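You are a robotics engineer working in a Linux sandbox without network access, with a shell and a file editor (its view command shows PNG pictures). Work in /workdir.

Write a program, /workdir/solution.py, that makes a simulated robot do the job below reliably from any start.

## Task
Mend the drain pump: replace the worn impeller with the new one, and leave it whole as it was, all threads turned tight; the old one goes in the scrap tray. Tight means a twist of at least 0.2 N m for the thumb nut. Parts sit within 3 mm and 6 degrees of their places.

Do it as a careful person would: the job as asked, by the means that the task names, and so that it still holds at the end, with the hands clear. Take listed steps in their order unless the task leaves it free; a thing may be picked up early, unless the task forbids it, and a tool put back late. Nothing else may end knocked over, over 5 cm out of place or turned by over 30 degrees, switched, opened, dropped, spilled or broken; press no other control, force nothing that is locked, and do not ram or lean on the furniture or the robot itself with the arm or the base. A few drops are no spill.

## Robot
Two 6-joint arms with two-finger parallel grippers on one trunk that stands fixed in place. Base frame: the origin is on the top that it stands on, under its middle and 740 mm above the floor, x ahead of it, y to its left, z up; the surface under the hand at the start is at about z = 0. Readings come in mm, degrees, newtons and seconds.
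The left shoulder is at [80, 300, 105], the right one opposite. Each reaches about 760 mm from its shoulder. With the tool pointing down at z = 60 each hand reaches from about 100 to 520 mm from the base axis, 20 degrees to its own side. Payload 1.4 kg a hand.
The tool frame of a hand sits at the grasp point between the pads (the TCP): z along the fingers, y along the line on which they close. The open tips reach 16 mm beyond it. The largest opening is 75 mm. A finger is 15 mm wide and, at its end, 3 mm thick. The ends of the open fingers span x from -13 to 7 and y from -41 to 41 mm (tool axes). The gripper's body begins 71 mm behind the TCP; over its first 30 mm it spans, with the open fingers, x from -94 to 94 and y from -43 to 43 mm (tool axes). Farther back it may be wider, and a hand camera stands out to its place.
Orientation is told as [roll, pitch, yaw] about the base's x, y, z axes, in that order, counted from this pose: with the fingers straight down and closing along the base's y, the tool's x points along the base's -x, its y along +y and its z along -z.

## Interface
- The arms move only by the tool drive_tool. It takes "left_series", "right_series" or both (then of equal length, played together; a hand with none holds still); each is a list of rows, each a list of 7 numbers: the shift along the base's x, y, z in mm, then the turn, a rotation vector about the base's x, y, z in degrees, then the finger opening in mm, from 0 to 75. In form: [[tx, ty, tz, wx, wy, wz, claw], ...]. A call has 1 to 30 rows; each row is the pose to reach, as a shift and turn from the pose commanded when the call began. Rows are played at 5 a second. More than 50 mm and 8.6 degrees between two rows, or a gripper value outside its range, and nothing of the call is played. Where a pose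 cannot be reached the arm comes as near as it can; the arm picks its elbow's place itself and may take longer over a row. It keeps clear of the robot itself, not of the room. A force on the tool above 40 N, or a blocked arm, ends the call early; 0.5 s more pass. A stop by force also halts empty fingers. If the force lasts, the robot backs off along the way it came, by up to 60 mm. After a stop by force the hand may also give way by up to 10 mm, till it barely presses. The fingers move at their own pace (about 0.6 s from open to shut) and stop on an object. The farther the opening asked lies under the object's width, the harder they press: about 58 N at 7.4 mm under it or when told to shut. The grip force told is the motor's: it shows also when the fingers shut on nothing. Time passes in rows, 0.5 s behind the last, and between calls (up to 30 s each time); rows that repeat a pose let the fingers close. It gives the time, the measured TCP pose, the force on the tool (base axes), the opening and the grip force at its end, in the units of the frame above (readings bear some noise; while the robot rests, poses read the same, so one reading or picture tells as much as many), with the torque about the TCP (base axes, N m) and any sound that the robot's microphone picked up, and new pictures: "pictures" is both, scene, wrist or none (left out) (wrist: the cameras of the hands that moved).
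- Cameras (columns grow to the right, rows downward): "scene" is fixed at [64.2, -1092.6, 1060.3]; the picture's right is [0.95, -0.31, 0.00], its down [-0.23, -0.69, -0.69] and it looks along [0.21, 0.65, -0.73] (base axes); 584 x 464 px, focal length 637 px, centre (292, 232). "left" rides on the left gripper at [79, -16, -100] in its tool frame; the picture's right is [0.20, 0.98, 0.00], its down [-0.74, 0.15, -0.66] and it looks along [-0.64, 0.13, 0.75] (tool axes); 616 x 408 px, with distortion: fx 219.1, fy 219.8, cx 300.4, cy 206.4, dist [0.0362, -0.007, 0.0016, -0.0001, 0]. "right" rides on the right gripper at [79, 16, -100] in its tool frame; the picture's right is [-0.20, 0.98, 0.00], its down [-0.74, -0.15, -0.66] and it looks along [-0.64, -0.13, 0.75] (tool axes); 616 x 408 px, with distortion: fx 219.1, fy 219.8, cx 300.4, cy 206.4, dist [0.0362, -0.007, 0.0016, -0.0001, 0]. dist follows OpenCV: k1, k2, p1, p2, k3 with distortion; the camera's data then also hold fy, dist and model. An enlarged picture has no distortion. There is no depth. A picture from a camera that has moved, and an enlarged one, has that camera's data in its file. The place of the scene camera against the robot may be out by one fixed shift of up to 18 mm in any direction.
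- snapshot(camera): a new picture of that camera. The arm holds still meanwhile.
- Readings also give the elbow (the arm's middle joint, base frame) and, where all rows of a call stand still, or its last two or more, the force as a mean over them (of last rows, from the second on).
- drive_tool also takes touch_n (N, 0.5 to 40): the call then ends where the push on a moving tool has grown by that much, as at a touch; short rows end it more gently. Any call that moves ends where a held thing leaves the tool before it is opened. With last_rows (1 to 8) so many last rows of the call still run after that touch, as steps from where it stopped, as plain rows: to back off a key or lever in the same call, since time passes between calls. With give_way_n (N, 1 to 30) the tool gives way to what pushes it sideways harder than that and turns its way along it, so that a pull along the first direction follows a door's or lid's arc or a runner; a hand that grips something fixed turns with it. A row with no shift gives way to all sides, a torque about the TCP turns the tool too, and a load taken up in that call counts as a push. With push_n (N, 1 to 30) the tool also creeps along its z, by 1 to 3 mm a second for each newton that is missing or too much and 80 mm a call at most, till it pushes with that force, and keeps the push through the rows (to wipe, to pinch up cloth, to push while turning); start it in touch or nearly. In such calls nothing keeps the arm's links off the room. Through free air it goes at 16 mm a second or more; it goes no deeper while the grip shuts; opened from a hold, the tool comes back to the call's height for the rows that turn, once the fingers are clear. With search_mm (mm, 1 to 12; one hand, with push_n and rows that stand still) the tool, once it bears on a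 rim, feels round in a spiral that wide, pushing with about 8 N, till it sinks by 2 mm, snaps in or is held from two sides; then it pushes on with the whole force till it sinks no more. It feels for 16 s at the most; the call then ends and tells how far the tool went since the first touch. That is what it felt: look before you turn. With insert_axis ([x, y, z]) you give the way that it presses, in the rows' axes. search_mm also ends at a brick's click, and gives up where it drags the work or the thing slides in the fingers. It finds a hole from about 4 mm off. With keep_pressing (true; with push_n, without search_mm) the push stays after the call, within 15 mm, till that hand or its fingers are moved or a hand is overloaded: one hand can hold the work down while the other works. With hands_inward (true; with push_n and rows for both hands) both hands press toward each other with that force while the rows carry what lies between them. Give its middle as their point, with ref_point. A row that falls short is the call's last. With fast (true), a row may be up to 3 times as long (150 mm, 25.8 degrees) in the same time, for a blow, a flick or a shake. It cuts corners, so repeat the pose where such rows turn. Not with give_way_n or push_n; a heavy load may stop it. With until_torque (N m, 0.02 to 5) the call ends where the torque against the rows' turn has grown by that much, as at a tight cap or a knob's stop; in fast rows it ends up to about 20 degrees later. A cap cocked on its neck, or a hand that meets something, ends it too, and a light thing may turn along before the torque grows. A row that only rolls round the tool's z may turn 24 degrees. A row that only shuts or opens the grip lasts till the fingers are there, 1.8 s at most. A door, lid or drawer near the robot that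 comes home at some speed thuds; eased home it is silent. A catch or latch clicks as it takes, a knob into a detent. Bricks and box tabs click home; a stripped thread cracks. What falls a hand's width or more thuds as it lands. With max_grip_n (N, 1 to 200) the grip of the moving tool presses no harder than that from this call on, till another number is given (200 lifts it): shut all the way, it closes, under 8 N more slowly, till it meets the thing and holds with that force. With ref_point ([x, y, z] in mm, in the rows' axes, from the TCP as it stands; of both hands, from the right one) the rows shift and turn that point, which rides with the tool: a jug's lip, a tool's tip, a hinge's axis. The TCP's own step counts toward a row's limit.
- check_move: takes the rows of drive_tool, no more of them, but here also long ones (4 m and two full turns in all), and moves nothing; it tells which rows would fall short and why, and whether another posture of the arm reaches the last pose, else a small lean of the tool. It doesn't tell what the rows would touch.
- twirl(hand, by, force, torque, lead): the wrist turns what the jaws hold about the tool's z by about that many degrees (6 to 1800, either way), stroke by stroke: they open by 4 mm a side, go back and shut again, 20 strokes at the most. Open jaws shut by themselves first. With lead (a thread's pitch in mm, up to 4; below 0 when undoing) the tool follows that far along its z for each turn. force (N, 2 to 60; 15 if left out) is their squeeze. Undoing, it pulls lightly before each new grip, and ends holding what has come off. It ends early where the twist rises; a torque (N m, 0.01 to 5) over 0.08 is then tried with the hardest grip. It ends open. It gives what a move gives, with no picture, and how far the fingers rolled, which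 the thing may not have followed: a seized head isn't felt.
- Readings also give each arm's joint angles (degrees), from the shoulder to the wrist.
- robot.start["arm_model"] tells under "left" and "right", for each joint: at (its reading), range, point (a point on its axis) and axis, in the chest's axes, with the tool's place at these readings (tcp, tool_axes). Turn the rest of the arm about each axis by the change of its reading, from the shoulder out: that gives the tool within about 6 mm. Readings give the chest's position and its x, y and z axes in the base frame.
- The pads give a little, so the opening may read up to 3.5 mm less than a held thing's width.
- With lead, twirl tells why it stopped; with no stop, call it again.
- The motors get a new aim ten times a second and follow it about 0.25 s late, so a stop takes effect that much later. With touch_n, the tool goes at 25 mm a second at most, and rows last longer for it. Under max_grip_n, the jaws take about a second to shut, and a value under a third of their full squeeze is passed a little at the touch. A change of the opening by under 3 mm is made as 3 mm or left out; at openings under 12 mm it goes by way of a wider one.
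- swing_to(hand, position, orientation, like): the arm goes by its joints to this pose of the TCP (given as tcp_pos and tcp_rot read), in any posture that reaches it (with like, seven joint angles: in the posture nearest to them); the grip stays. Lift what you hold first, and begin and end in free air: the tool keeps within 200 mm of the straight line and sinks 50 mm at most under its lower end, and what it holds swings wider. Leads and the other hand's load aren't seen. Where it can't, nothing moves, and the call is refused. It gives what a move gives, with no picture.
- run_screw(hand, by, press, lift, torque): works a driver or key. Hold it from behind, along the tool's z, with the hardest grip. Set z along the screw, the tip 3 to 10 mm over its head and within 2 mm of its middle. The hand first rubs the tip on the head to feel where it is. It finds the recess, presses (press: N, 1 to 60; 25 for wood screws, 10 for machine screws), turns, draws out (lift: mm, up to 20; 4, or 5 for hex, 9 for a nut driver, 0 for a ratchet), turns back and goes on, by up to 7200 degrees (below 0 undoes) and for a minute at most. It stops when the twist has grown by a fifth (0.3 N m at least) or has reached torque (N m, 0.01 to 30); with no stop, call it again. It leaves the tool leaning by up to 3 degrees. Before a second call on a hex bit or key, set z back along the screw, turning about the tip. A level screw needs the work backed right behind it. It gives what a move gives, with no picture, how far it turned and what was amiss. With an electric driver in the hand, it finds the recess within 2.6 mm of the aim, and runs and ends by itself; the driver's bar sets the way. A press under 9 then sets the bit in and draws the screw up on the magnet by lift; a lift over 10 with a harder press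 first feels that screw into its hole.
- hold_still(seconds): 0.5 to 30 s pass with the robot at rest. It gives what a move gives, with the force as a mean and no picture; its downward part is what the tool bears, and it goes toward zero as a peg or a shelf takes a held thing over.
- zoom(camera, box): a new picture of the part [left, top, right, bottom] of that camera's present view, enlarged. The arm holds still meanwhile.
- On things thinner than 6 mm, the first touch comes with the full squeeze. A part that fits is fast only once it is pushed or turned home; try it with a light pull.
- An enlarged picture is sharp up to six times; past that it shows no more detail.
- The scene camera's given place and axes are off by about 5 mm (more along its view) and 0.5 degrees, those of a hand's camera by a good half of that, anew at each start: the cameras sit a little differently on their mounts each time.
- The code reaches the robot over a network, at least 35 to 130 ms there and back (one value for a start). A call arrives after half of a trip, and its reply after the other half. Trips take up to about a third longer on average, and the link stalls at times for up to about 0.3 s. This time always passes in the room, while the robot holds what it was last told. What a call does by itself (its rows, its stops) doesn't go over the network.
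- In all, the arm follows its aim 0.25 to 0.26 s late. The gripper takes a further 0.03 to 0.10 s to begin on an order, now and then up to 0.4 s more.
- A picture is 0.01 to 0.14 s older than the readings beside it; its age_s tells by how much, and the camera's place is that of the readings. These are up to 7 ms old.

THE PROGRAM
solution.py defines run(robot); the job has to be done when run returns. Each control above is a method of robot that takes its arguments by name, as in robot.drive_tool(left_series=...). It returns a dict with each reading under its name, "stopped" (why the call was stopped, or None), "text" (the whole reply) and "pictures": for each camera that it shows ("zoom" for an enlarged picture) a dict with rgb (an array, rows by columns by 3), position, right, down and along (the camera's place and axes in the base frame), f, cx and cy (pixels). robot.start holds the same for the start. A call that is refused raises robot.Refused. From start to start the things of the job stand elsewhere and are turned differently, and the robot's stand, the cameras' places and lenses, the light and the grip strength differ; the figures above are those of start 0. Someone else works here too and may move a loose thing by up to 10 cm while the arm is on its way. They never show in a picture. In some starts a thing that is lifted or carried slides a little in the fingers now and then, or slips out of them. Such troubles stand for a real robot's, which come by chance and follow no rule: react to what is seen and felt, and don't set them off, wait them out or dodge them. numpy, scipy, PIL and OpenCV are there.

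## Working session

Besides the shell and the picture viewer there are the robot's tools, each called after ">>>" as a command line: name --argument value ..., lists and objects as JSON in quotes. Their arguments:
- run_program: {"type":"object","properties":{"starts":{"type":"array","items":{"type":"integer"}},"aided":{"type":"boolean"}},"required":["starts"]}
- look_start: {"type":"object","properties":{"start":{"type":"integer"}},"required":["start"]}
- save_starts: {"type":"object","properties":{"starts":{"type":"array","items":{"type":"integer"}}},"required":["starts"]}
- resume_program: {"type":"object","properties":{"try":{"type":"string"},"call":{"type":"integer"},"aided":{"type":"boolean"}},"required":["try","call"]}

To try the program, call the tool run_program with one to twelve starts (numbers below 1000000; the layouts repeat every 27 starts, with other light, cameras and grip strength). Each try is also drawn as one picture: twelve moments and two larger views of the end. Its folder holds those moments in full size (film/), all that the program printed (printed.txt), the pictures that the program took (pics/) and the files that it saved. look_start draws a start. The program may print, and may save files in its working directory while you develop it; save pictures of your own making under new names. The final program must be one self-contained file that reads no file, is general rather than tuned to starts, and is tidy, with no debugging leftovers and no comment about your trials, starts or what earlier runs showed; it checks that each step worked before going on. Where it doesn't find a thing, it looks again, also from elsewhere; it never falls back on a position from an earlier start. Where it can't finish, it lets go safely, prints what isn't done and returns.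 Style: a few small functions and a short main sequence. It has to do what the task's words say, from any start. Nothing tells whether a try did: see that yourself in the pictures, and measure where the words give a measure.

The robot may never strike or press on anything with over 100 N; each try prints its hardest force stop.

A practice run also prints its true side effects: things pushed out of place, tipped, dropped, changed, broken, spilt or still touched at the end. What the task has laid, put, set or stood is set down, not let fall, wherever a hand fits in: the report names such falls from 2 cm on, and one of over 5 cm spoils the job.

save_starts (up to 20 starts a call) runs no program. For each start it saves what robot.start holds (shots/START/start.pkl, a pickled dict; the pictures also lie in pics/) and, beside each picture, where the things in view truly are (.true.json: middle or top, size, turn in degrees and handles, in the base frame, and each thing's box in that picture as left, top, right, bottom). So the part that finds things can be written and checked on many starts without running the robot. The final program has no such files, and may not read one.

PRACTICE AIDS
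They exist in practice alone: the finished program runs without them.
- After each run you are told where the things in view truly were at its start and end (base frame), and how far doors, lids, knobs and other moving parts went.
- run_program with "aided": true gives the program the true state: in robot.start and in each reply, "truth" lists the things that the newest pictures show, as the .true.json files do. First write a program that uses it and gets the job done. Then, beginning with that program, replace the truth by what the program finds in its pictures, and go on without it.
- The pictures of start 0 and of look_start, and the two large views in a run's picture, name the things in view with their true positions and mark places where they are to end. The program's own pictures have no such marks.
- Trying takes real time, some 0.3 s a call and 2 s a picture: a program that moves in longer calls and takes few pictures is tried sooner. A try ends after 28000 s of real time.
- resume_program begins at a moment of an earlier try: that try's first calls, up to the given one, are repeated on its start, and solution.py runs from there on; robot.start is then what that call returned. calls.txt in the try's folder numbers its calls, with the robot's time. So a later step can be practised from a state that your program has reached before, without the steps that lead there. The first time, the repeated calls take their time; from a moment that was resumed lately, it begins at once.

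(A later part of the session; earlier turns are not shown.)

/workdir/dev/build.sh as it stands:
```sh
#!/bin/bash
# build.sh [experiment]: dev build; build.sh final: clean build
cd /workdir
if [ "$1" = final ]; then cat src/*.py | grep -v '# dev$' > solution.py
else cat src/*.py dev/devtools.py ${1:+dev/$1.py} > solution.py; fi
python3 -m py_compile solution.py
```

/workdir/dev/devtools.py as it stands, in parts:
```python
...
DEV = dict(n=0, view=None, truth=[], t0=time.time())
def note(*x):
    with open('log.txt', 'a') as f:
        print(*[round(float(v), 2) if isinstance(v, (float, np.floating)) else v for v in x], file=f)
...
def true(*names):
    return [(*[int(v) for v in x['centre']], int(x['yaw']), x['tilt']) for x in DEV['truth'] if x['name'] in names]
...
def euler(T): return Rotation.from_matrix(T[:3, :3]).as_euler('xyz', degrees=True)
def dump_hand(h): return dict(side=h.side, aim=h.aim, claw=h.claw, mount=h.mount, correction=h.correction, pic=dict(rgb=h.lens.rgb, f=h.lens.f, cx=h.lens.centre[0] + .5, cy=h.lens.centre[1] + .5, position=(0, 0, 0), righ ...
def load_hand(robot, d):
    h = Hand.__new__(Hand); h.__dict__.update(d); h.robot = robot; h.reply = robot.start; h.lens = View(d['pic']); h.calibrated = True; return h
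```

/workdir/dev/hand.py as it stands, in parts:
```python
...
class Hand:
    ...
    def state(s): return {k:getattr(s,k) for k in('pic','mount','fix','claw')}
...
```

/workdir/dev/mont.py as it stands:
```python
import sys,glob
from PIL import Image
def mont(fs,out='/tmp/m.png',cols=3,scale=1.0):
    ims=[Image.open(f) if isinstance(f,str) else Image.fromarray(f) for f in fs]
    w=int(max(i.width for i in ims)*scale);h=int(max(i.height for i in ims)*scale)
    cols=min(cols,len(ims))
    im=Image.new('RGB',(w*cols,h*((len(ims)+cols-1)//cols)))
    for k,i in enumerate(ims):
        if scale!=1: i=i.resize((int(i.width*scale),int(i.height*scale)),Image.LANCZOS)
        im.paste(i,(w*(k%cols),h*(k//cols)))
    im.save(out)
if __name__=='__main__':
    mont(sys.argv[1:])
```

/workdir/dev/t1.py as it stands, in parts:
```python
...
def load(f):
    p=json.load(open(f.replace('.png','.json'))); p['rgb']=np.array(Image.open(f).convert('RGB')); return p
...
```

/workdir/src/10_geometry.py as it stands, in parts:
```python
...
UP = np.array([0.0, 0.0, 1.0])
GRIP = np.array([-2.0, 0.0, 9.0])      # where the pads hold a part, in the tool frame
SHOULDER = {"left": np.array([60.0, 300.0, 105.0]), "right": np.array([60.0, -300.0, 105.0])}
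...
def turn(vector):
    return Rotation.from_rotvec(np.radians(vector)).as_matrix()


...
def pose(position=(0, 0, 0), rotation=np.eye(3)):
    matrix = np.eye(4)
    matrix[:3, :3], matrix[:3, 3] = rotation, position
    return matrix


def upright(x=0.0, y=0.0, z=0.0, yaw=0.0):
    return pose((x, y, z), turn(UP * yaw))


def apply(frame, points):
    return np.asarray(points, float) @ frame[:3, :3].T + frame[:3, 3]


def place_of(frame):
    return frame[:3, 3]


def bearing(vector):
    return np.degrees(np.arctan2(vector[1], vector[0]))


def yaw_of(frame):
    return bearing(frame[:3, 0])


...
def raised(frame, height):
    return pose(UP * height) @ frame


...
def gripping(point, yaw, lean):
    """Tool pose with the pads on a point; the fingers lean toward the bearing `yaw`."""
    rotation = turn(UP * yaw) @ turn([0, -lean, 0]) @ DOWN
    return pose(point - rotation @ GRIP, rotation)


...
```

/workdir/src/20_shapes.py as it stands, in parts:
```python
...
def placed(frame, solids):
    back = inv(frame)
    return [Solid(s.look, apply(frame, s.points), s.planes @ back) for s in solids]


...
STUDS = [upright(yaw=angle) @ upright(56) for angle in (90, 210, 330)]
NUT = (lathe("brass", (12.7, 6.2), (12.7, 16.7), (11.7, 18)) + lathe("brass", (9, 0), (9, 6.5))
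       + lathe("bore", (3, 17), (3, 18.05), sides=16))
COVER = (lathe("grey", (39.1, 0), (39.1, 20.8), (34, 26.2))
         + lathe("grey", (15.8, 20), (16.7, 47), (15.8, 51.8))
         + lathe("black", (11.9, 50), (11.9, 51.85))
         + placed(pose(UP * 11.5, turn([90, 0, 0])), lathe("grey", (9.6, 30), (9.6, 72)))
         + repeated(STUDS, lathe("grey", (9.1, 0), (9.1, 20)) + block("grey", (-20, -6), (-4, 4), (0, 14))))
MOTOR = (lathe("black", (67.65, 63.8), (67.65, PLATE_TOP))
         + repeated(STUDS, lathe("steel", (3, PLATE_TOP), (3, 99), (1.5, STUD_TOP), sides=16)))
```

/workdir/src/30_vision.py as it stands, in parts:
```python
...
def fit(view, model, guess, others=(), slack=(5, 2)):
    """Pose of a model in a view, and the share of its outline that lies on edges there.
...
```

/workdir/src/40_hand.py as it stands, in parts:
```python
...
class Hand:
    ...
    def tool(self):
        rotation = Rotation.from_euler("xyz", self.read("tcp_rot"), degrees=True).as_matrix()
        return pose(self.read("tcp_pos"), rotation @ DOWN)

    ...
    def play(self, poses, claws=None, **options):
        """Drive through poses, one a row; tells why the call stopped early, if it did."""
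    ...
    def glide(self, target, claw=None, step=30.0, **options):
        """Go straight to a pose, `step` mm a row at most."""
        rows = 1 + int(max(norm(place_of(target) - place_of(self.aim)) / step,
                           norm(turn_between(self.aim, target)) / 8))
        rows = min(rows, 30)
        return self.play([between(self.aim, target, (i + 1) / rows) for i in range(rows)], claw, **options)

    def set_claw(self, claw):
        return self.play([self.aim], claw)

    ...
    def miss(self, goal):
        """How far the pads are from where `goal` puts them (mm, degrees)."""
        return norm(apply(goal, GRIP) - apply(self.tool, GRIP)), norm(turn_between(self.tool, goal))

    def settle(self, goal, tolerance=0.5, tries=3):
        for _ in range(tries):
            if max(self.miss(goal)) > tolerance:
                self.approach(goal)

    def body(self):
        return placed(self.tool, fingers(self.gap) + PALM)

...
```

View /workdir/start0/pics/000_scene.png

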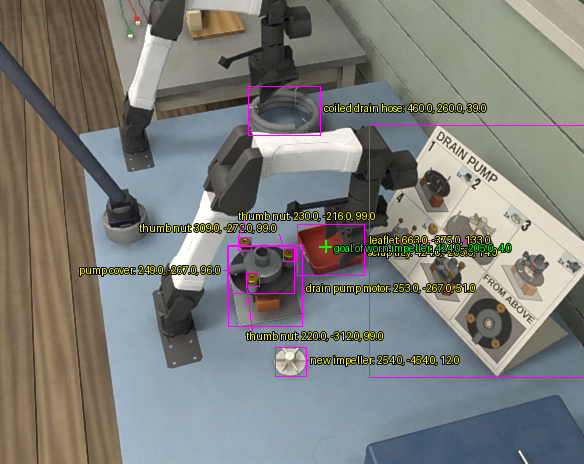

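```bash
cd /workdir; cat > dev/e9.py <<'EOF'
def run(robot):
    d,P=pickle.load(open('/workdir/runs/013_start58/state.pkl','rb')); a=load_hand(robot,d)
    heights=[None,0,0]
    def pump(skip=None): return MOTOR+placed(upright(z=70),COVER)+[s for i in range(3) if i!=skip and heights[i] is not None for s in placed(raised(STUDS[i],90+heights[i]),NUT)]
    def azim(p): return bearing(np.array(p)-SHOULDER['right'])
    def park(spot,grip_h):
        a.glide(raised(a.aim,25))
        z=apply(a.aim,GRIP)[2]
        a.glide(gripping(np.array([*spot,z]),azim([*spot,0]),10))
        a.glide(gripping(np.array([*spot,grip_h+20]),azim([*spot,0]),10))
        for k in range(7):
            a.glide(raised(a.aim,-5))
        a.look(apply(a.tool,GRIP),40)
        a.glide(raised(a.aim,a.tool[2,3]-a.aim[2,3]-2)); a.set_claw(45); a.glide(raised(a.aim,40),step=15)
        v=a.look(np.array([*spot,9]),40); N,q=fit(v,NUT,upright(*spot),a.body(),(15,3)); note('parked',place_of(N),euler(N),q,true('thumb nut'))
        a.glide(gripping(np.array([*spot,150]),azim([*spot,0]),10))
    spots=[(340,-40),(385,-60),(340,10)]
    park(spots[0],13)
    for i in (1,2):
        S=STUDS[i]; h=0; az=bearing(place_of(P@S)-SHOULDER['right']); start=az-95; sweep=200
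        goal=lambda ang,up=0: P@gripping(apply(S,UP*(103+h+up)),ang-yaw_of(P),10)
        def look():
            nonlocal P,h
            v=a.look(apply(P,place_of(S)*.6+UP*95),60)
            P,q=fit(v,pump(i),P,a.body()+placed(P@raised(S,90+h),NUT))
            N,q2=fit(v,NUT,P@raised(S,90+h),a.body()+placed(P,pump(i)),(2,.1)); rel=place_of(inv(P@raised(S,90))@N); h=rel[2]
            e=apply(P@S,UP*(103+h))-apply(a.tool,GRIP)
            note(DEV['n'],'q',q,q2,'nut',rel,'e',e,true('drain pump motor'),[x for x in true('thumb nut') if norm(np.array(x[:2])-place_of(N)[:2])<25],int(time.time()-DEV['t0']))
            return e
        a.glide(goal(az,47),40)
        a.glide(goal(start-12,35),40); a.glide(goal(start,20)); look()
        a.glide(goal(start-12)); a.glide(goal(start),38); offset=np.zeros(3)
        for k in range(26):
            e=look(); offset+=e*(.8 if k==0 else .4)
            path=[pose(offset+UP*an/360)@goal(start+an) for an in np.linspace(0,sweep,11)]
            back=[pose(offset+UP*sweep/360)@goal(start+an) for an in [*np.linspace(sweep,-10,11),0]]
            if h<5.3:
                a.play([path[0]]+path+[path[-1]]+back,[38]+[22.5]*12+[38]*12,fast=True)
            else:
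                a.play([path[0]]+path+[path[-1]],[38]+[22.5]*12,fast=True); z=a.tool[2,3]
                a.glide(raised(path[-1],9)); note('pull',a.tool[2,3]-z)
                if a.tool[2,3]-z>4.5: break
                a.play([path[-1],path[-1]]+back,[22.5]*2+[38]*12,fast=True)
            h+=sweep/360
        heights[i]=None
        park(spots[i],13)
    az=azim(place_of(P))
    a.glide(gripping(apply(P,(0,0,150)),az,10),60)
    v=a.look(apply(P,(0,0,90)),85); P,q=fit(v,pump(),P,a.body()); note(place_of(P),euler(P),q)
    a.look(apply(P@STUDS[0],(0,0,95)),15); a.look(apply(P@STUDS[1],(0,0,95)),15); a.look(apply(P@STUDS[2],(0,0,95)),15)
    pickle.dump((dump_hand(a),P),open('state.pkl','wb'))
EOF
dev/build.sh e9
```

```text
(no output)
```

>>> resume_program --try "runs/013_start58" --call 38 --aided true

```text
start 58: the program ran to its end; ended at 287 s after 113 calls; force stops 0; side effects: none; picture: runs/014_start58/film.png
truly, at the start (base frame, mm): drain pump motor middle [215.0, -66.0, 51.0], turned -72.0 degrees; new impeller middle [215.0, -278.0, 12.0], turned -96.0 degrees; pump cover middle [211.0, -67.0, 96.0], turned -72.0 degrees; thumb nut middle [268.0, -49.0, 99.0], turned -72.0 degrees; thumb nut middle [173.0, -28.0, 99.0], turned -72.0 degrees; thumb nut middle [203.0, -121.0, 99.0], turned -72.0 degrees; pump scrap top [402.0, -202.0, 4.0], turned 113.0 degrees; coiled drain hose middle [460.0, 310.0, 39.0], turned -90.0 degrees; scrap tray middle [402.0, -202.0, 14.0], turned 113.0 degrees; leaflet middle [681.0, -319.0, 133.0], turned -89.0 degrees; tool case middle [470.0, -730.0, 58.0], turned -2.0 degrees
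truly, at the end (base frame, mm): drain pump motor middle [214.0, -69.0, 51.0], turned -71.0 degrees; new impeller middle [215.0, -278.0, 12.0], turned -96.0 degrees; pump cover middle [210.0, -70.0, 96.0], turned -71.0 degrees; thumb nut middle [337.0, -33.0, 9.0], turned -170.0 degrees; thumb nut middle [383.0, -53.0, 9.0], turned 174.0 degrees; thumb nut middle [335.0, 16.0, 9.0], turned -150.0 degrees; pump scrap top [402.0, -202.0, 4.0], turned 113.0 degrees; coiled drain hose middle [460.0, 310.0, 39.0], turned -90.0 degrees; scrap tray middle [402.0, -202.0, 14.0], turned 113.0 degrees
```

```bash
cd /workdir; R=runs/014_start58; head -20 $R/log.txt | cut -c1-220; grep -v '^    \.' $R/log.txt | tail -22; ls $R/pics | tail -8; python3 dev/mont.py $(ls $R/pics/*zoom*.png | tail -6)
```

```text
    . 83.9 r 1 [276.3 -57.2 147.1] lag [-1.6  0.8 -6.8] F [-1.3 -1.7 -3.2] T [6 0 0] gap 24.9 24.2  
    . 87.3 r 14 [334.9 -43.5 153.2] lag [-2.5 -1.1 -0.7] F [-1.1 -0.7 -1.8] T [-4  4  6] gap 24.9 23.9  
    . 88.7 r 4 [338.5 -39.8  45.5] lag [1.1 2.6 4. ] F [1.  1.9 2. ] T [-4 10  0] gap 24.9 24.2  
    . 89.5 r 1 [337.7 -40.3  39.4] lag [0.3 2.1 2.9] F [0.5 0.1 1.6] T [-4 10  3] gap 24.9 24.1  
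    . 90.3 r 1 [337.5 -40.4  35.1] lag [0.1 2.  3.6] F [0.3 0.6 0.8] T [5 7 3] gap 24.9 24.3  
    . 91.1 r 1 [337.8 -40.4  30.5] lag [0.4 2.  4. ] F [0.4 1.  0.3] T [-1  7 -2] gap 24.9 24.1  
    . 92.0 r 1 [337.7 -40.4  25.6] lag [0.3 2.  4.1] F [-0.6  1.7  0.7] T [-5  5 -1] gap 24.9 24.0  
    . 92.8 r 1 [337.8 -40.2  20.8] lag [0.4 2.2 4.3] F [0.3 0.4 0.9] T [1 6 3] gap 24.9 23.8  
    . 93.5 r 1 [338.  -40.1  19.1] lag [0.6 2.3 7.6] F [-0.8  0.4  4.2] T [-6  2  3] gap 24.9 23.8  
    . 94.4 r 1 [338.2 -40.   18.4] lag [ 0.8  2.4 11.9] F [2.  2.4 8. ] T [-10   3   0] gap 24.9 24.2  
    . 95.3 r 1 [338.1 -40.1  19. ] lag [0.7 2.3 2.6] F [-1.2  0.6 -0.7] T [-2  1  3] gap 24.9 23.8  
    . 96.3 r 1 [338.  -40.   18.9] lag [0.6 2.4 2.5] F [0.  1.  1.1] T [-3 -1  5] gap 45.0 0.1  
    . 97.5 r 3 [335.2 -43.3  48.1] lag [-2.2 -0.9 -8.3] F [-0.4 -0.2 -2.5] T [ 5 -7  5] gap 45.0 0.0  
parked [338.8 -39.4   1.8] [ 0.1  0.3 -0.1] 0.95 [(337, -33, 9, -170, 0), (174, -28, 99, -72, 0), (204, -121, 99, -72, 0)]
    . 99.0 r 4 [337.5 -42.5 157. ] lag [ 0.1 -0.1 -1.5] F [-7.  -5.9 -4.6] T [ 6 -5 -1] gap 45.0 0.1  
    . 100.9 r 6 [177.  -34.5 157.3] lag [ 2.   1.6 -2.2] F [1.8 4.4 3.2] T [-4  4  4] gap 39.9 0.0  
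    . 104.3 r 14 [176.2 -28.2 146.7] lag [ 2.5  2.8 -0.6] F [1.7 2.2 1.5] T [ 4 -1  3] gap 39.9 0.1  
    . 105.3 r 2 [173.5 -30.8 131.3] lag [ 0.2  1.2 -1. ] F [2.6 5.4 3. ] T [ 1  7 -2] gap 39.9 0.1  
2 q 0.79 0.88 nut [ 0.6 -0.1  0.3] e [  3.7  -5.2 -18. ] [(216, -66, 51, -72, 0)] [(174, -28, 99, -72, 0)] 226
    . 106.6 r 2 [178.  -35.8 111.2] lag [ 0.4 -0.3 -2.1] F [1.1 3.4 1.8] T [-3 -1  8] gap 39.9 0.1  
10 q 0.79 0.82 nut [ 0.6 -0.   3.9] e [ 0.9  0.6 -0.5] [(214, -67, 51, -71, 0)] [(172, -30, 103, -126, 0)] 343
11 q 0.82 0.79 nut [0.8 0.  4.6] e [-0.8 -0.3 -0.2] [(214, -67, 51, -71, 0)] [(172, -30, 103, 69, 0)] 358
12 q 0.78 0.82 nut [0.7 0.1 5.1] e [ 1.2  1.2 -0.2] [(214, -67, 51, -71, 0)] [(172, -30, 104, -91, 0)] 373
13 q 0.79 0.83 nut [0.8 0.  5.6] e [-0.9 -1.4 -0.1] [(214, -67, 51, -71, 0)] [(172, -31, 104, 108, 0)] 388
pull 5.4
parked [383.7 -59.    1.6] [ 0.1 -0.1  0. ] 0.97 [(337, -33, 9, -170, 0), (383, -53, 9, 174, 0), (203, -122, 99, -71, 0)]
15 q 0.92 1.0 nut [0.  0.1 0.3] e [ -2.1  -1.6 -23. ] [(214, -67, 51, -71, 0)] [(203, -122, 99, -71, 0)] 437
16 q 0.83 0.81 nut [-0.1 -0.2  0.5] e [-0.8  1.1  0.4] [(214, -67, 51, -71, 0)] [(203, -122, 99, -71, 0)] 439
17 q 0.82 0.94 nut [ 0.1 -0.   0.9] e [ 2.7 -1.3  0.5] [(214, -67, 51, -71, 0)] [(203, -122, 100, 128, 0)] 450
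18 q 0.83 0.87 nut [ 0.1 -0.2  1.5] e [ 0.2 -0.6  0.5] [(214, -68, 51, -71, 0)] [(203, -122, 100, -36, 0)] 463
19 q 0.84 0.86 nut [ 0.  -0.2  2. ] e [ 0.1 -0.3  0.5] [(214, -68, 51, -71, 0)] [(203, -123, 101, 166, 0)] 480
20 q 0.84 0.86 nut [ 0.1 -0.1  2.6] e [1.4 0.7 0.2] [(214, -68, 51, -71, 0)] [(203, -123, 101, 3, 0)] 497
21 q 0.84 0.89 nut [ 0.  -0.2  3.1] e [1.1 0.8 0.7] [(214, -68, 51, -71, 0)] [(203, -123, 102, -161, 0)] 513
22 q 0.85 0.88 nut [-0.  -0.3  3.8] e [ 1.5 -0.6  0.7] [(214, -68, 51, -71, 0)] [(203, -123, 102, 37, 0)] 527
23 q 0.88 0.86 nut [ 0.  -0.3  4.3] e [0.3 1.6 0.6] [(214, -68, 51, -71, 0)] [(203, -123, 103, -127, 0)] 542
24 q 0.88 0.87 nut [-0.  -0.3  4.9] e [ 0.1 -0.9  0.3] [(214, -68, 51, -72, 0)] [(202, -123, 103, 74, 0)] 556
25 q 0.89 0.89 nut [-0.  -0.4  5.6] e [-0.3 -0.9 -0. ] [(214, -68, 51, -71, 0)] [(203, -123, 104, -87, 0)] 570
pull 0.3
26 q 0.9 0.88 nut [ 0.  -0.3  6. ] e [-0.2  0.4 -0.7] [(214, -69, 51, -71, 0)] [(203, -123, 104, 110, 0)] 589
pull 5.5
parked [336.4   9.    2.5] [-0.4  1.  -0.1] 0.88 [(337, -33, 9, -170, 0), (383, -53, 9, 174, 0), (335, 16, 9, -150, 0)]
[215.2 -78.4   0. ] [ -1.5  -1.4 -71.7] 0.91
180_zoom.json
180_zoom.png
181_zoom.json
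181_zoom.png
182_zoom.json
182_zoom.png
183_zoom.json
183_zoom.png
```

View /tmp/m.png

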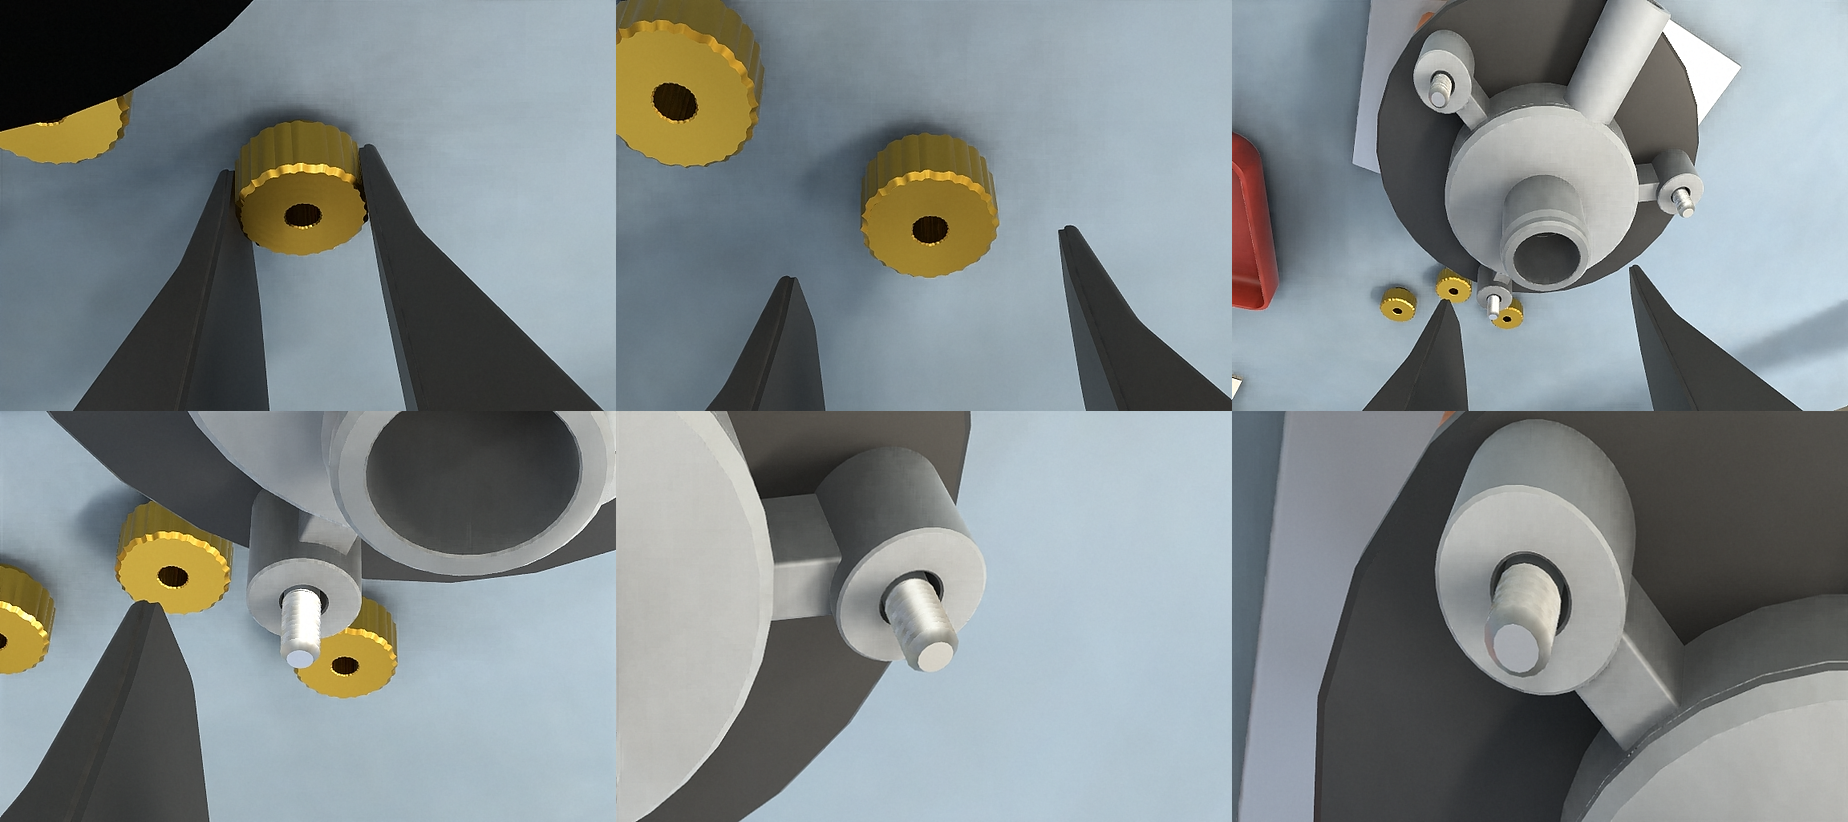

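```bash
cd /workdir; tail -2 runs/014_start58/calls.txt; cat > dev/e10.py <<'EOF'
def run(robot):
    d,P=pickle.load(open('/workdir/runs/014_start58/state.pkl','rb')); a=load_hand(robot,d)
    def pump(): return MOTOR+placed(upright(z=70),COVER)
    def azim(p): return bearing(np.array(p)-SHOULDER['right'])
    az=azim(place_of(P))
    g=lambda up=0: P@gripping(np.array([0,0,110.+up]),az-yaw_of(P),10)
    a.glide(g(),50); a.settle(g())
    v=a.look(apply(P,(0,0,90)),85); P,q=fit(v,pump(),P,a.body()); note(place_of(P),euler(P),q,a.miss(g()))
    a.settle(g())
    a.set_claw(28); 
    v=a.look(apply(P,(0,0,90)),85); C,q=fit(v,COVER,raised(P,70),a.body()+placed(P,MOTOR)); note(place_of(C),euler(C),q,a.miss(g()))
    for k in range(9):
        a.glide(raised(a.aim,6))
    held=inv(a.tool)
    v=a.look(apply(P,(0,0,110)),95); C,q=fit(v,COVER,raised(C,45),a.body()+placed(P,MOTOR),(10,3)); note(place_of(C),euler(C),q,true('pump cover','worn impeller'))
    spot=np.array([300,-190.]); z=apply(a.aim,GRIP)[2]; az=azim([*spot,0])
    a.glide(gripping(np.array([*spot,z]),az,10))
    a.look(apply(a.tool,GRIP),95)
    a.glide(gripping(np.array([*spot,55]),az,10))
    for k in range(6):
        a.glide(raised(a.aim,-5))
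    a.glide(raised(a.aim,a.tool[2,3]-a.aim[2,3]-2)); a.set_claw(55); a.glide(raised(a.aim,40),step=15)
    v=a.look(np.array([*spot,20]),90); C,q=fit(v,COVER,upright(*spot,0,yaw_of(P)+az-azim(place_of(P))),a.body(),(15,5)); note('parked',place_of(C),euler(C),q,true('pump cover'))
    a.glide(gripping(np.array([*spot,150]),az,10),75)
    az=azim(place_of(P))
    for yaw,z,lean,back in ((az,135,10,0),(az+70,135,10,0),(az-70,135,10,0),(az,130,0,-40)):
        a.glide(gripping(apply(P,(0,0,z))+turn(UP*az)@(-back,0,0),yaw,lean))
        a.look(apply(P,(0,0,82)),75); a.look(apply(P,(0,0,82)),38); a.look(apply(P,(0,0,92)),12); note(true('worn impeller'),DEV['truth'])
    pickle.dump((dump_hand(a),P,C),open('state.pkl','wb'))
EOF
dev/build.sh e10
```

```text
150 286.9 s zoom
151 287.0 s zoom
```

>>> resume_program --try "runs/014_start58" --call 151 --aided true

```text
start 58: the program ran to its end; ended at 327 s after 50 calls; force stops 0; side effects: none; picture: runs/015_start58/film.png
truly, at the start (base frame, mm): drain pump motor middle [215.0, -66.0, 51.0], turned -72.0 degrees; new impeller middle [215.0, -278.0, 12.0], turned -96.0 degrees; pump cover middle [211.0, -67.0, 96.0], turned -72.0 degrees; thumb nut middle [268.0, -49.0, 99.0], turned -72.0 degrees; thumb nut middle [173.0, -28.0, 99.0], turned -72.0 degrees; thumb nut middle [203.0, -121.0, 99.0], turned -72.0 degrees; pump scrap top [402.0, -202.0, 4.0], turned 113.0 degrees; coiled drain hose middle [460.0, 310.0, 39.0], turned -90.0 degrees; scrap tray middle [402.0, -202.0, 14.0], turned 113.0 degrees; leaflet middle [681.0, -319.0, 133.0], turned -89.0 degrees; tool case middle [470.0, -730.0, 58.0], turned -2.0 degrees
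truly, at the end (base frame, mm): drain pump motor middle [214.0, -69.0, 51.0], turned -71.0 degrees; new impeller middle [215.0, -278.0, 12.0], turned -96.0 degrees; pump cover middle [295.0, -182.0, 42.0], turned -109.0 degrees; thumb nut middle [337.0, -33.0, 9.0], turned -170.0 degrees; thumb nut middle [383.0, -53.0, 9.0], turned 174.0 degrees; thumb nut middle [335.0, 16.0, 9.0], turned -154.0 degrees; worn impeller middle [214.0, -68.0, 82.0], turned -71.0 degrees; pump scrap top [403.0, -202.0, 4.0], turned 113.0 degrees; coiled drain hose middle [460.0, 310.0, 39.0], turned -90.0 degrees; scrap tray middle [403.0, -202.0, 14.0], turned 113.0 degrees
```

```bash
cd /workdir; R=runs/015_start58; cut -c1-200 $R/log.txt | head -45; python3 dev/mont.py $(ls $R/pics/*zoom*.png | tail -12)
```

```text
    . 287.9 r 2 [215.7 -77.2 122.5] lag [0.5 0.2 3.9] F [-0.2 -2.8 -0.2] T [-5  5  7] gap 49.8 0.1  
    . 288.7 r 1 [215.6 -76.6 118.4] lag [0.6 0.4 3.8] F [0.  0.2 1.7] T [-3  6  1] gap 49.8 0.1  
    . 289.6 r 1 [215.9 -77.1 118.4] lag [1.  1.1 0.6] F [0.6 1.  1.3] T [ 1  7 -4] gap 49.8 0.1  
    . 290.4 r 1 [215.2 -77.8 116.7] lag [ 1.4  0.5 -1.3] F [3.6 4.6 3.2] T [-6  1  6] gap 49.8 0.1  
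[215.9 -77.6  -0.2] [ -1.6  -1.4 -71.7] 0.87 (np.float64(2.223187811521412), np.float64(0.16702737096513545))
    . 291.5 r 1 [214.2 -77.1 116.7] lag [-0.  -1.6 -1.7] F [-2.2 -5.6 -2.7] T [ 9 -4  0] gap 49.8 0.0  
    . 292.3 r 1 [216.8 -76.6 118.6] lag [-1.3 -0.1 -1.5] F [-1.6 -3.1 -2.5] T [6 2 3] gap 49.8 0.0  
    . 293.1 r 1 [216.1 -76.5 118.3] lag [-0.5 -0.5 -1.6] F [-0.7 -1.4 -1.5] T [ 1 -2 -3] gap 49.8 0.1  
    . 294.3 r 1 [216.  -76.4 118.3] lag [-0.6 -0.4 -1.6] F [-0.7 -0.9  0. ] T [ 0 -1 -2] gap 31.2 29.6  
[217.2 -75.1  70.1] [ -1.6  -1.4 -71.8] 0.93 (np.float64(0.2486298450892892), np.float64(0.3444940667797758))
    . 295.3 r 1 [216.  -77.2 121.9] lag [-0.6 -1.2 -4. ] F [-1.3 -3.1 -3. ] T [ 3 -4 -1] gap 31.2 29.8  
    . 296.1 r 1 [216.2 -76.8 128.8] lag [-0.4 -0.8 -3.1] F [-1.8 -3.4 -3.5] T [ 6 -8  0] gap 31.2 29.9  
    . 296.9 r 1 [216.  -77.2 134.1] lag [-0.6 -1.2 -3.8] F [-2.  -2.7 -5. ] T [ 5 -5 -2] gap 31.2 30.0  
    . 297.7 r 1 [216.3 -76.7 140.6] lag [-0.3 -0.7 -3.3] F [-1.3  0.1 -2. ] T [ 6 -3  1] gap 31.2 29.9  
    . 298.5 r 1 [216.1 -77.2 146.6] lag [-0.5 -1.2 -3.3] F [-1.2 -2.2 -3. ] T [3 3 2] gap 31.2 29.6  
    . 299.3 r 1 [215.9 -77.7 152.6] lag [-0.7 -1.7 -3.3] F [-1.2 -2.7 -2.4] T [ 4 -1  1] gap 31.2 28.8  
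    . 300.1 r 1 [216.2 -77.2 159.2] lag [-0.4 -1.2 -2.7] F [-1.7 -3.  -3.8] T [ 7 -1  2] gap 31.2 30.2  
    . 300.9 r 1 [216.1 -77.6 165.1] lag [-0.5 -1.6 -2.8] F [-1.5 -2.6 -3.5] T [ 3 -4 -1] gap 31.2 30.0  
    . 301.7 r 1 [216.  -76.8 171.3] lag [-0.6 -0.8 -2.6] F [-0.3 -2.3 -3. ] T [ 2 -3 -1] gap 31.2 29.8  
[217.  -75.7 122.8] [ -1.4  -1.4 -71.9] 0.86 [(210, -70, 149, -71, 0), (214, -68, 82, -71, 0)]
    . 303.6 r 5 [ 295.9 -191.2  170.8] lag [-0.9  0.3 -2.9] F [4.6 1.5 2.6] T [3 9 4] gap 31.2 29.5  
    . 305.2 r 4 [ 296.  -191.    69.9] lag [-0.8  0.5  6.4] F [1.7 1.1 5.8] T [-11  -9  -2] gap 30.9 29.8  
    . 306.0 r 1 [ 293.3 -191.6   65.5] lag [-3.5 -0.1  7. ] F [-0.3  0.4  5.9] T [ -3 -21  -2] gap 30.6 27.4  
    . 306.8 r 1 [ 293.3 -191.7   65.2] lag [-3.5 -0.2 11.7] F [-0.2  0.5 10.2] T [-13 -26  -4] gap 30.6 27.8  
    . 307.6 r 1 [ 292.8 -191.6   64.4] lag [-4.  -0.1 15.9] F [ 0.8  0.1 14.5] T [-26   1  -7] gap 30.6 27.2  
    . 308.4 r 1 [ 292.8 -191.5   64.1] lag [-4.  -0.  20.6] F [ 0.3  0.7 17.7] T [-30  -5  -9] gap 30.6 27.7  
    . 309.2 r 1 [ 292.7 -191.3   63.7] lag [-4.1  0.2 25.2] F [-0.6  0.6 21.9] T [-35  -2  -6] gap 30.6 27.6  
    . 310.0 r 1 [ 292.9 -191.    62.6] lag [-3.9  0.5 29.1] F [-4.2  0.8 22.5] T [-38 -19 -11] gap 30.9 28.8  
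    . 310.8 r 1 [ 292.7 -191.3   63.7] lag [-4.1  0.2  3.1] F [-5.7 -0.6  1.3] T [-5 -9 -9] gap 30.9 29.0  
    . 312.3 r 1 [ 292.5 -191.    63.8] lag [-4.3  0.5  3.2] F [-1.2 -0.1 -0.6] T [ 0 -3 -7] gap 54.9 0.1  
    . 313.5 r 3 [ 295.8 -190.7   96.9] lag [-1.   0.8 -3.7] F [-2.6 -1.5 -2.5] T [ 1 -8  0] gap 54.9 0.0  
parked [ 297.9 -185.4   11.2] [   1.     2.7 -102.8] 0.2 [(295, -182, 42, -109, 19)]
    . 314.7 r 2 [ 296.1 -191.2  155.9] lag [-0.7  0.3 -2.6] F [-4.8 -1.2 -4. ] T [-2  2 -3] gap 75.0 0.1  
    . 316.4 r 5 [213.2 -79.6 141.4] lag [-3.1 -3.5 -1.8] F [0.7 1.1 0.2] T [-7  4 -5] gap 75.0 0.1  
[(214, -68, 82, -71, 0)] [{'name': 'drain pump motor', 'centre': [214.0, -69.0, 51.0], 'size': [170.0, 136.0, 102.0], 'yaw': -71.0, 'tilt': 0, 'foot_top_z': [0.0, 102.0]}, {'name': 'new impeller', 'ce
    . 319.2 r 9 [222.1 -77.9 141.5] lag [ 1.7 -1.8 -1.7] F [-2.2 -3.3 -2.7] T [ 0 -6 -6] gap 75.0 0.1  
[(214, -68, 82, -71, 0)] [{'name': 'drain pump motor', 'centre': [214.0, -69.0, 51.0], 'size': [170.0, 136.0, 102.0], 'yaw': -71.0, 'tilt': 0, 'foot_top_z': [0.0, 102.0]}, {'name': 'new impeller', 'ce
    . 323.8 r 18 [214.3 -70.3 141. ] lag [-0.6  2.  -2.2] F [-1.1 -1.  -2.2] T [10  3  8] gap 75.0 0.0  
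[(214, -68, 82, -71, 0)] [{'name': 'drain pump motor', 'centre': [214.0, -69.0, 51.0], 'size': [170.0, 136.0, 102.0], 'yaw': -71.0, 'tilt': 0, 'foot_top_z': [0.0, 102.0]}, {'name': 'new impeller', 'ce
    . 326.6 r 9 [241.2 -44.3 138.2] lag [ 1.1 -2.  -0.5] F [-2.9 -4.5 -2.7] T [-2 -7 -5] gap 75.0 0.0  
[(214, -68, 82, -71, 0)] [{'name': 'drain pump motor', 'centre': [214.0, -69.0, 51.0], 'size': [170.0, 136.0, 102.0], 'yaw': -71.0, 'tilt': 0, 'foot_top_z': [0.0, 102.0]}, {'name': 'new impeller', 'ce
```

View /tmp/m.png

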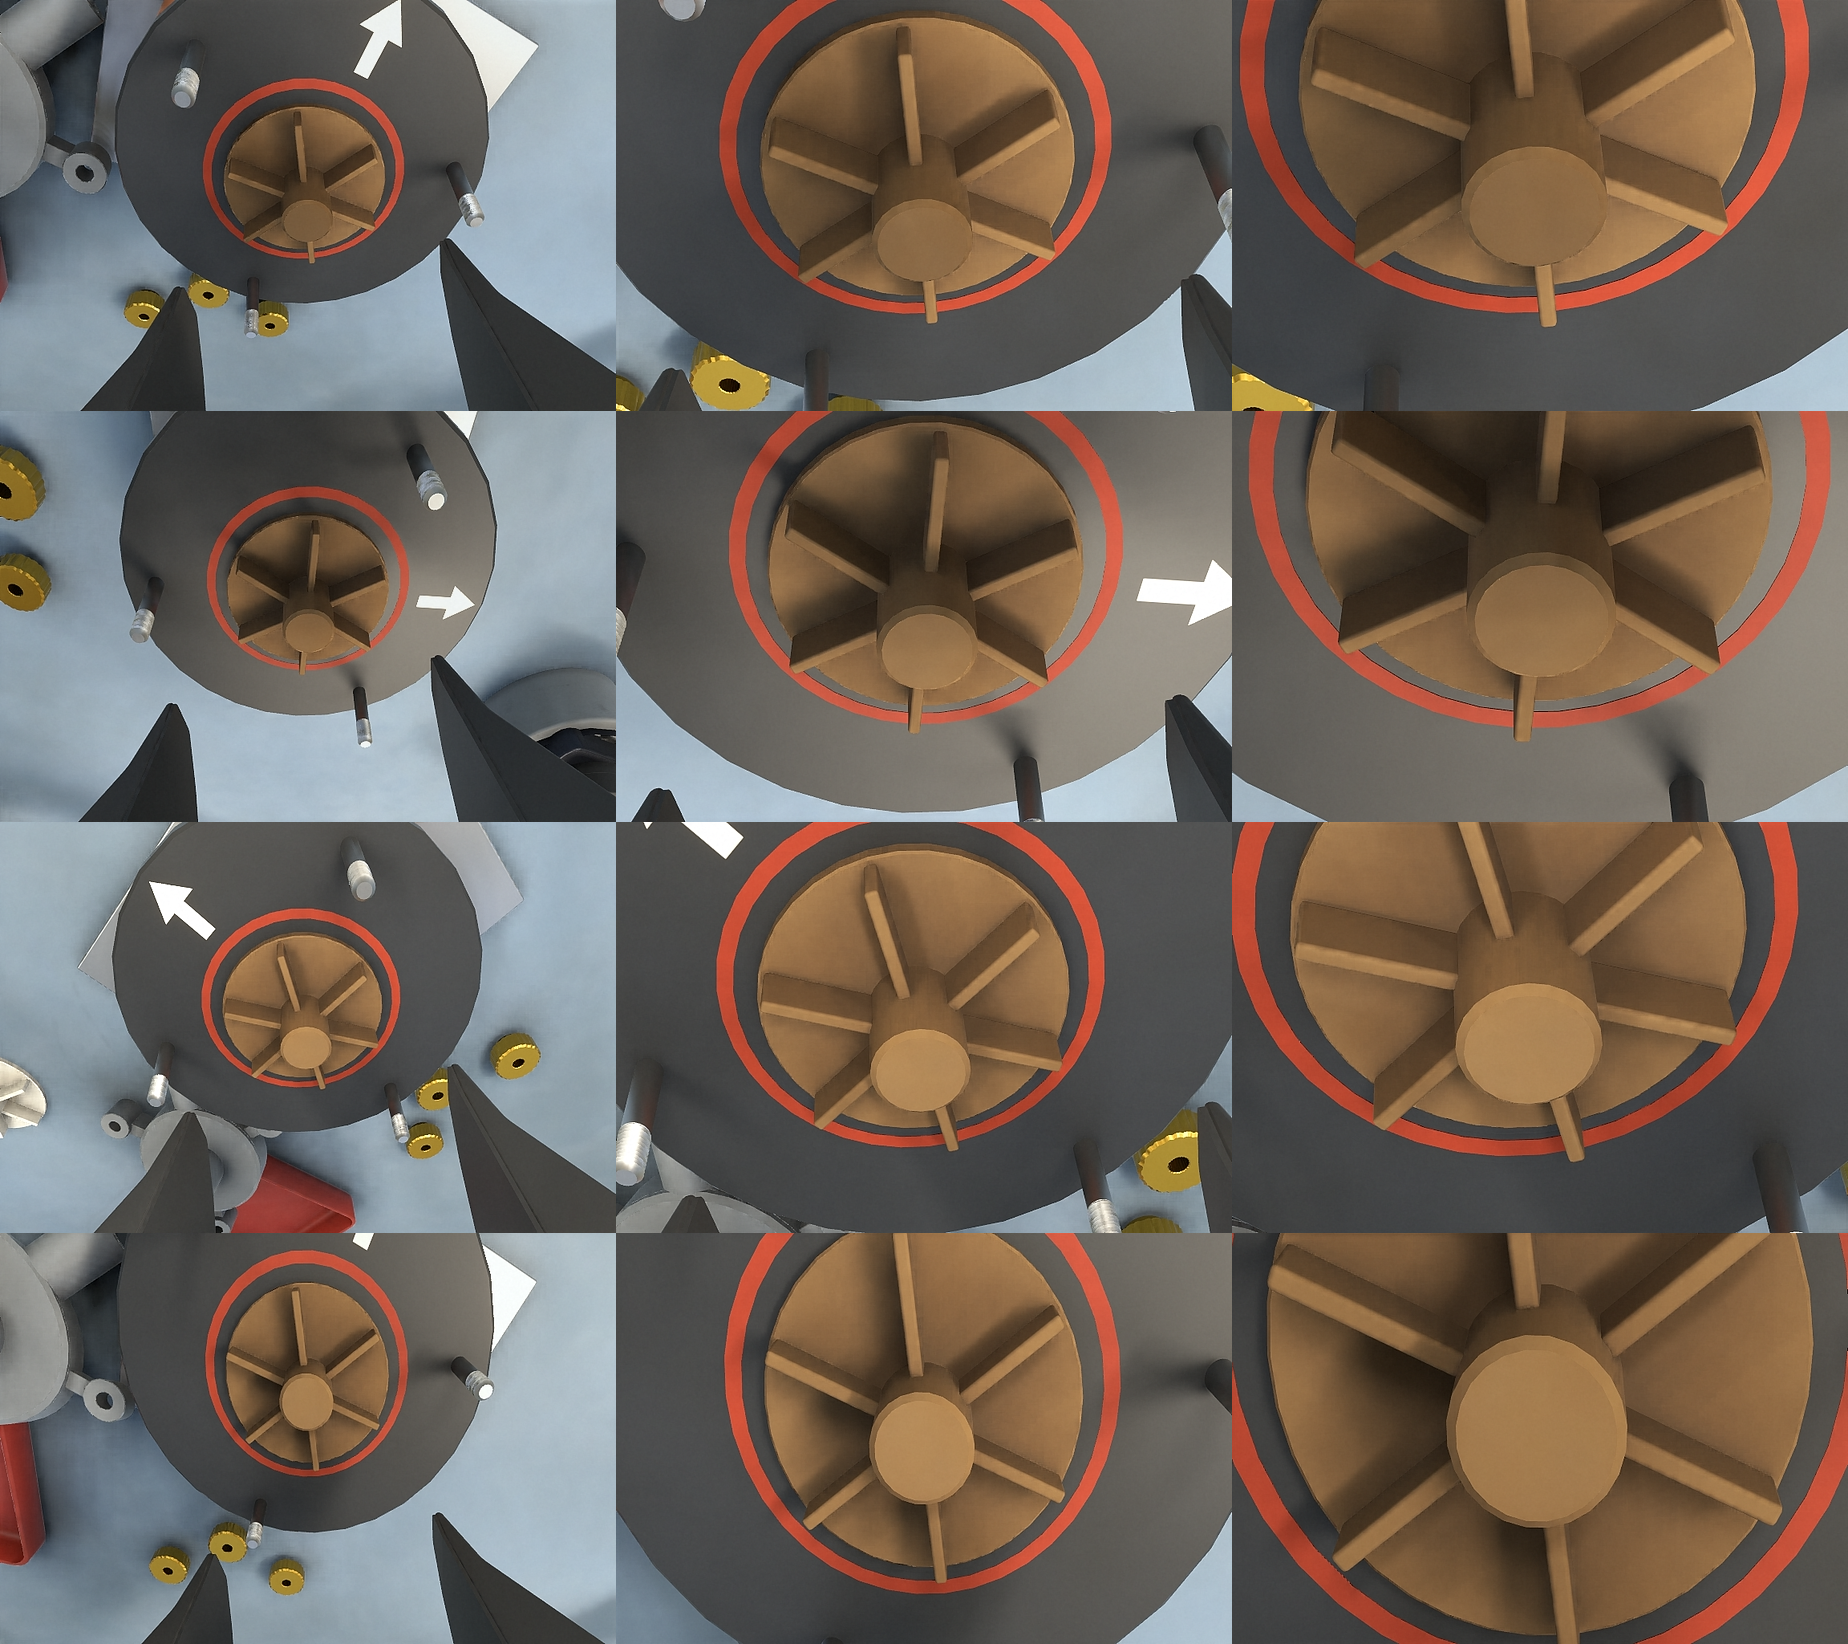

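```bash
cd /workdir; cat dev/t1.py | head -70; cat runs/015_start58/calls.txt | sed -n '165,200p' | tr '\n' ';'; cat runs/015_start58/pics/$(ls runs/015_start58/pics | grep zoom.json | tail -1)
```

```text
import sys; sys.path.insert(0,'dev')
from mod import *; from base import rpy; from mont import mont
import pickle,json,time
from scipy.optimize import least_squares
log=pickle.load(open('runs/006_start0/log.pkl','rb'))
views=[];
for r,pic,z in log[:5]:
    tool=pose(r['right_tcp_pos'],rpy(r['right_tcp_rot']))
    views.append([View(z),upright(253,-267,0,-95),placed(tool,fingers(75))])
for r,pic,z in log[-3:-1]: pass
import glob
from PIL import Image
def load(f):
    p=json.load(open(f.replace('.png','.json'))); p['rgb']=np.array(Image.open(f).convert('RGB')); return p
views.append([View(load('runs/004_start3/pics/008_zoom.png')),upright(387,-258,0,-119),[]])
def calibrate(views,build,D,free,rounds=4,first=(60,30,10,5,3),slack=(15,4)):
  for it in range(rounds):
    m=build(D); data=[];ims=[]
    for v in views:
        t=time.time()
        T,q,n=fit(v[0],m,v[1],v[2],slack=slack,reaches=first if it==0 else (5,4)); v[1]=T
        if it in(0,rounds-1): print(T[:3,3].round(1),Rotation.from_matrix(T[:3,:3]).as_euler('xyz',degrees=True).round(1),round(q,2),n,round(time.time()-t,2),np.sqrt(np.diag(fit.dbg['cov'])).round(2))
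        data.append(fit.dbg); ims.append(draw(v[0],T))
    def res(x):
        E=dict(D); E.update(zip(free,x)); m=build(E); out=[]
        for j,(v,d) in enumerate(zip(views,data)):
            P=np.array([m[int(i)].points[int(a)]*(1-t)+m[int(i)].points[int(b)]*t for i,a,b,t in d['ref']])
            T=nudged(v[1],x[len(free)+6*j:][:6],v[1][:3,3])
            out.append(((v[0].pixel(apply(T,P))-d['target'])*d['N']).sum(1)*d['trust'])
        return np.concatenate(out+[(x[:len(free)]-[D[k] for k in free])*.5])
    s=least_squares(res,np.r_[[D[k] for k in free],np.zeros(6*len(views))],loss='cauchy',f_scale=.7,max_nfev=6,diff_step=None,x_scale=1.)
    D.update(zip(free,s.x)); print({k:round(float(D[k]),2) for k in free})
  mont(ims)
if __name__=='__main__':
    calibrate(views,pump,D,[k for k in D if k not in('stud',)])
165 297.7 s drive_tool;166 298.5 s drive_tool;167 299.3 s drive_tool;168 300.1 s drive_tool;169 300.9 s drive_tool;170 301.7 s drive_tool;171 301.8 s zoom;172 303.6 s drive_tool;173 303.7 s zoom;174 305.2 s drive_tool;175 306.0 s drive_tool;176 306.8 s drive_tool;177 307.6 s drive_tool;178 308.4 s drive_tool;179 309.2 s drive_tool;180 310.0 s drive_tool;181 310.8 s drive_tool;182 312.3 s drive_tool;183 313.5 s drive_tool;184 313.6 s zoom;185 314.7 s drive_tool;186 316.4 s drive_tool;187 316.5 s zoom;188 316.6 s zoom;189 316.8 s zoom;190 319.2 s drive_tool;191 319.3 s zoom;192 319.4 s zoom;193 319.5 s zoom;194 323.8 s drive_tool;195 323.9 s zoom;196 324.0 s zoom;197 324.1 s zoom;198 326.6 s drive_tool;199 326.7 s zoom;200 326.8 s zoom;{"position": [180.0, -99.3, 237.5], "right": [-0.6751, 0.7378, -0.0028], "down": [0.551, 0.5068, 0.663], "along": [0.4907, 0.446, -0.7486], "f": 1316.6, "cx": 355.0, "cy": 849.0, "age_s": 0.052}
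```

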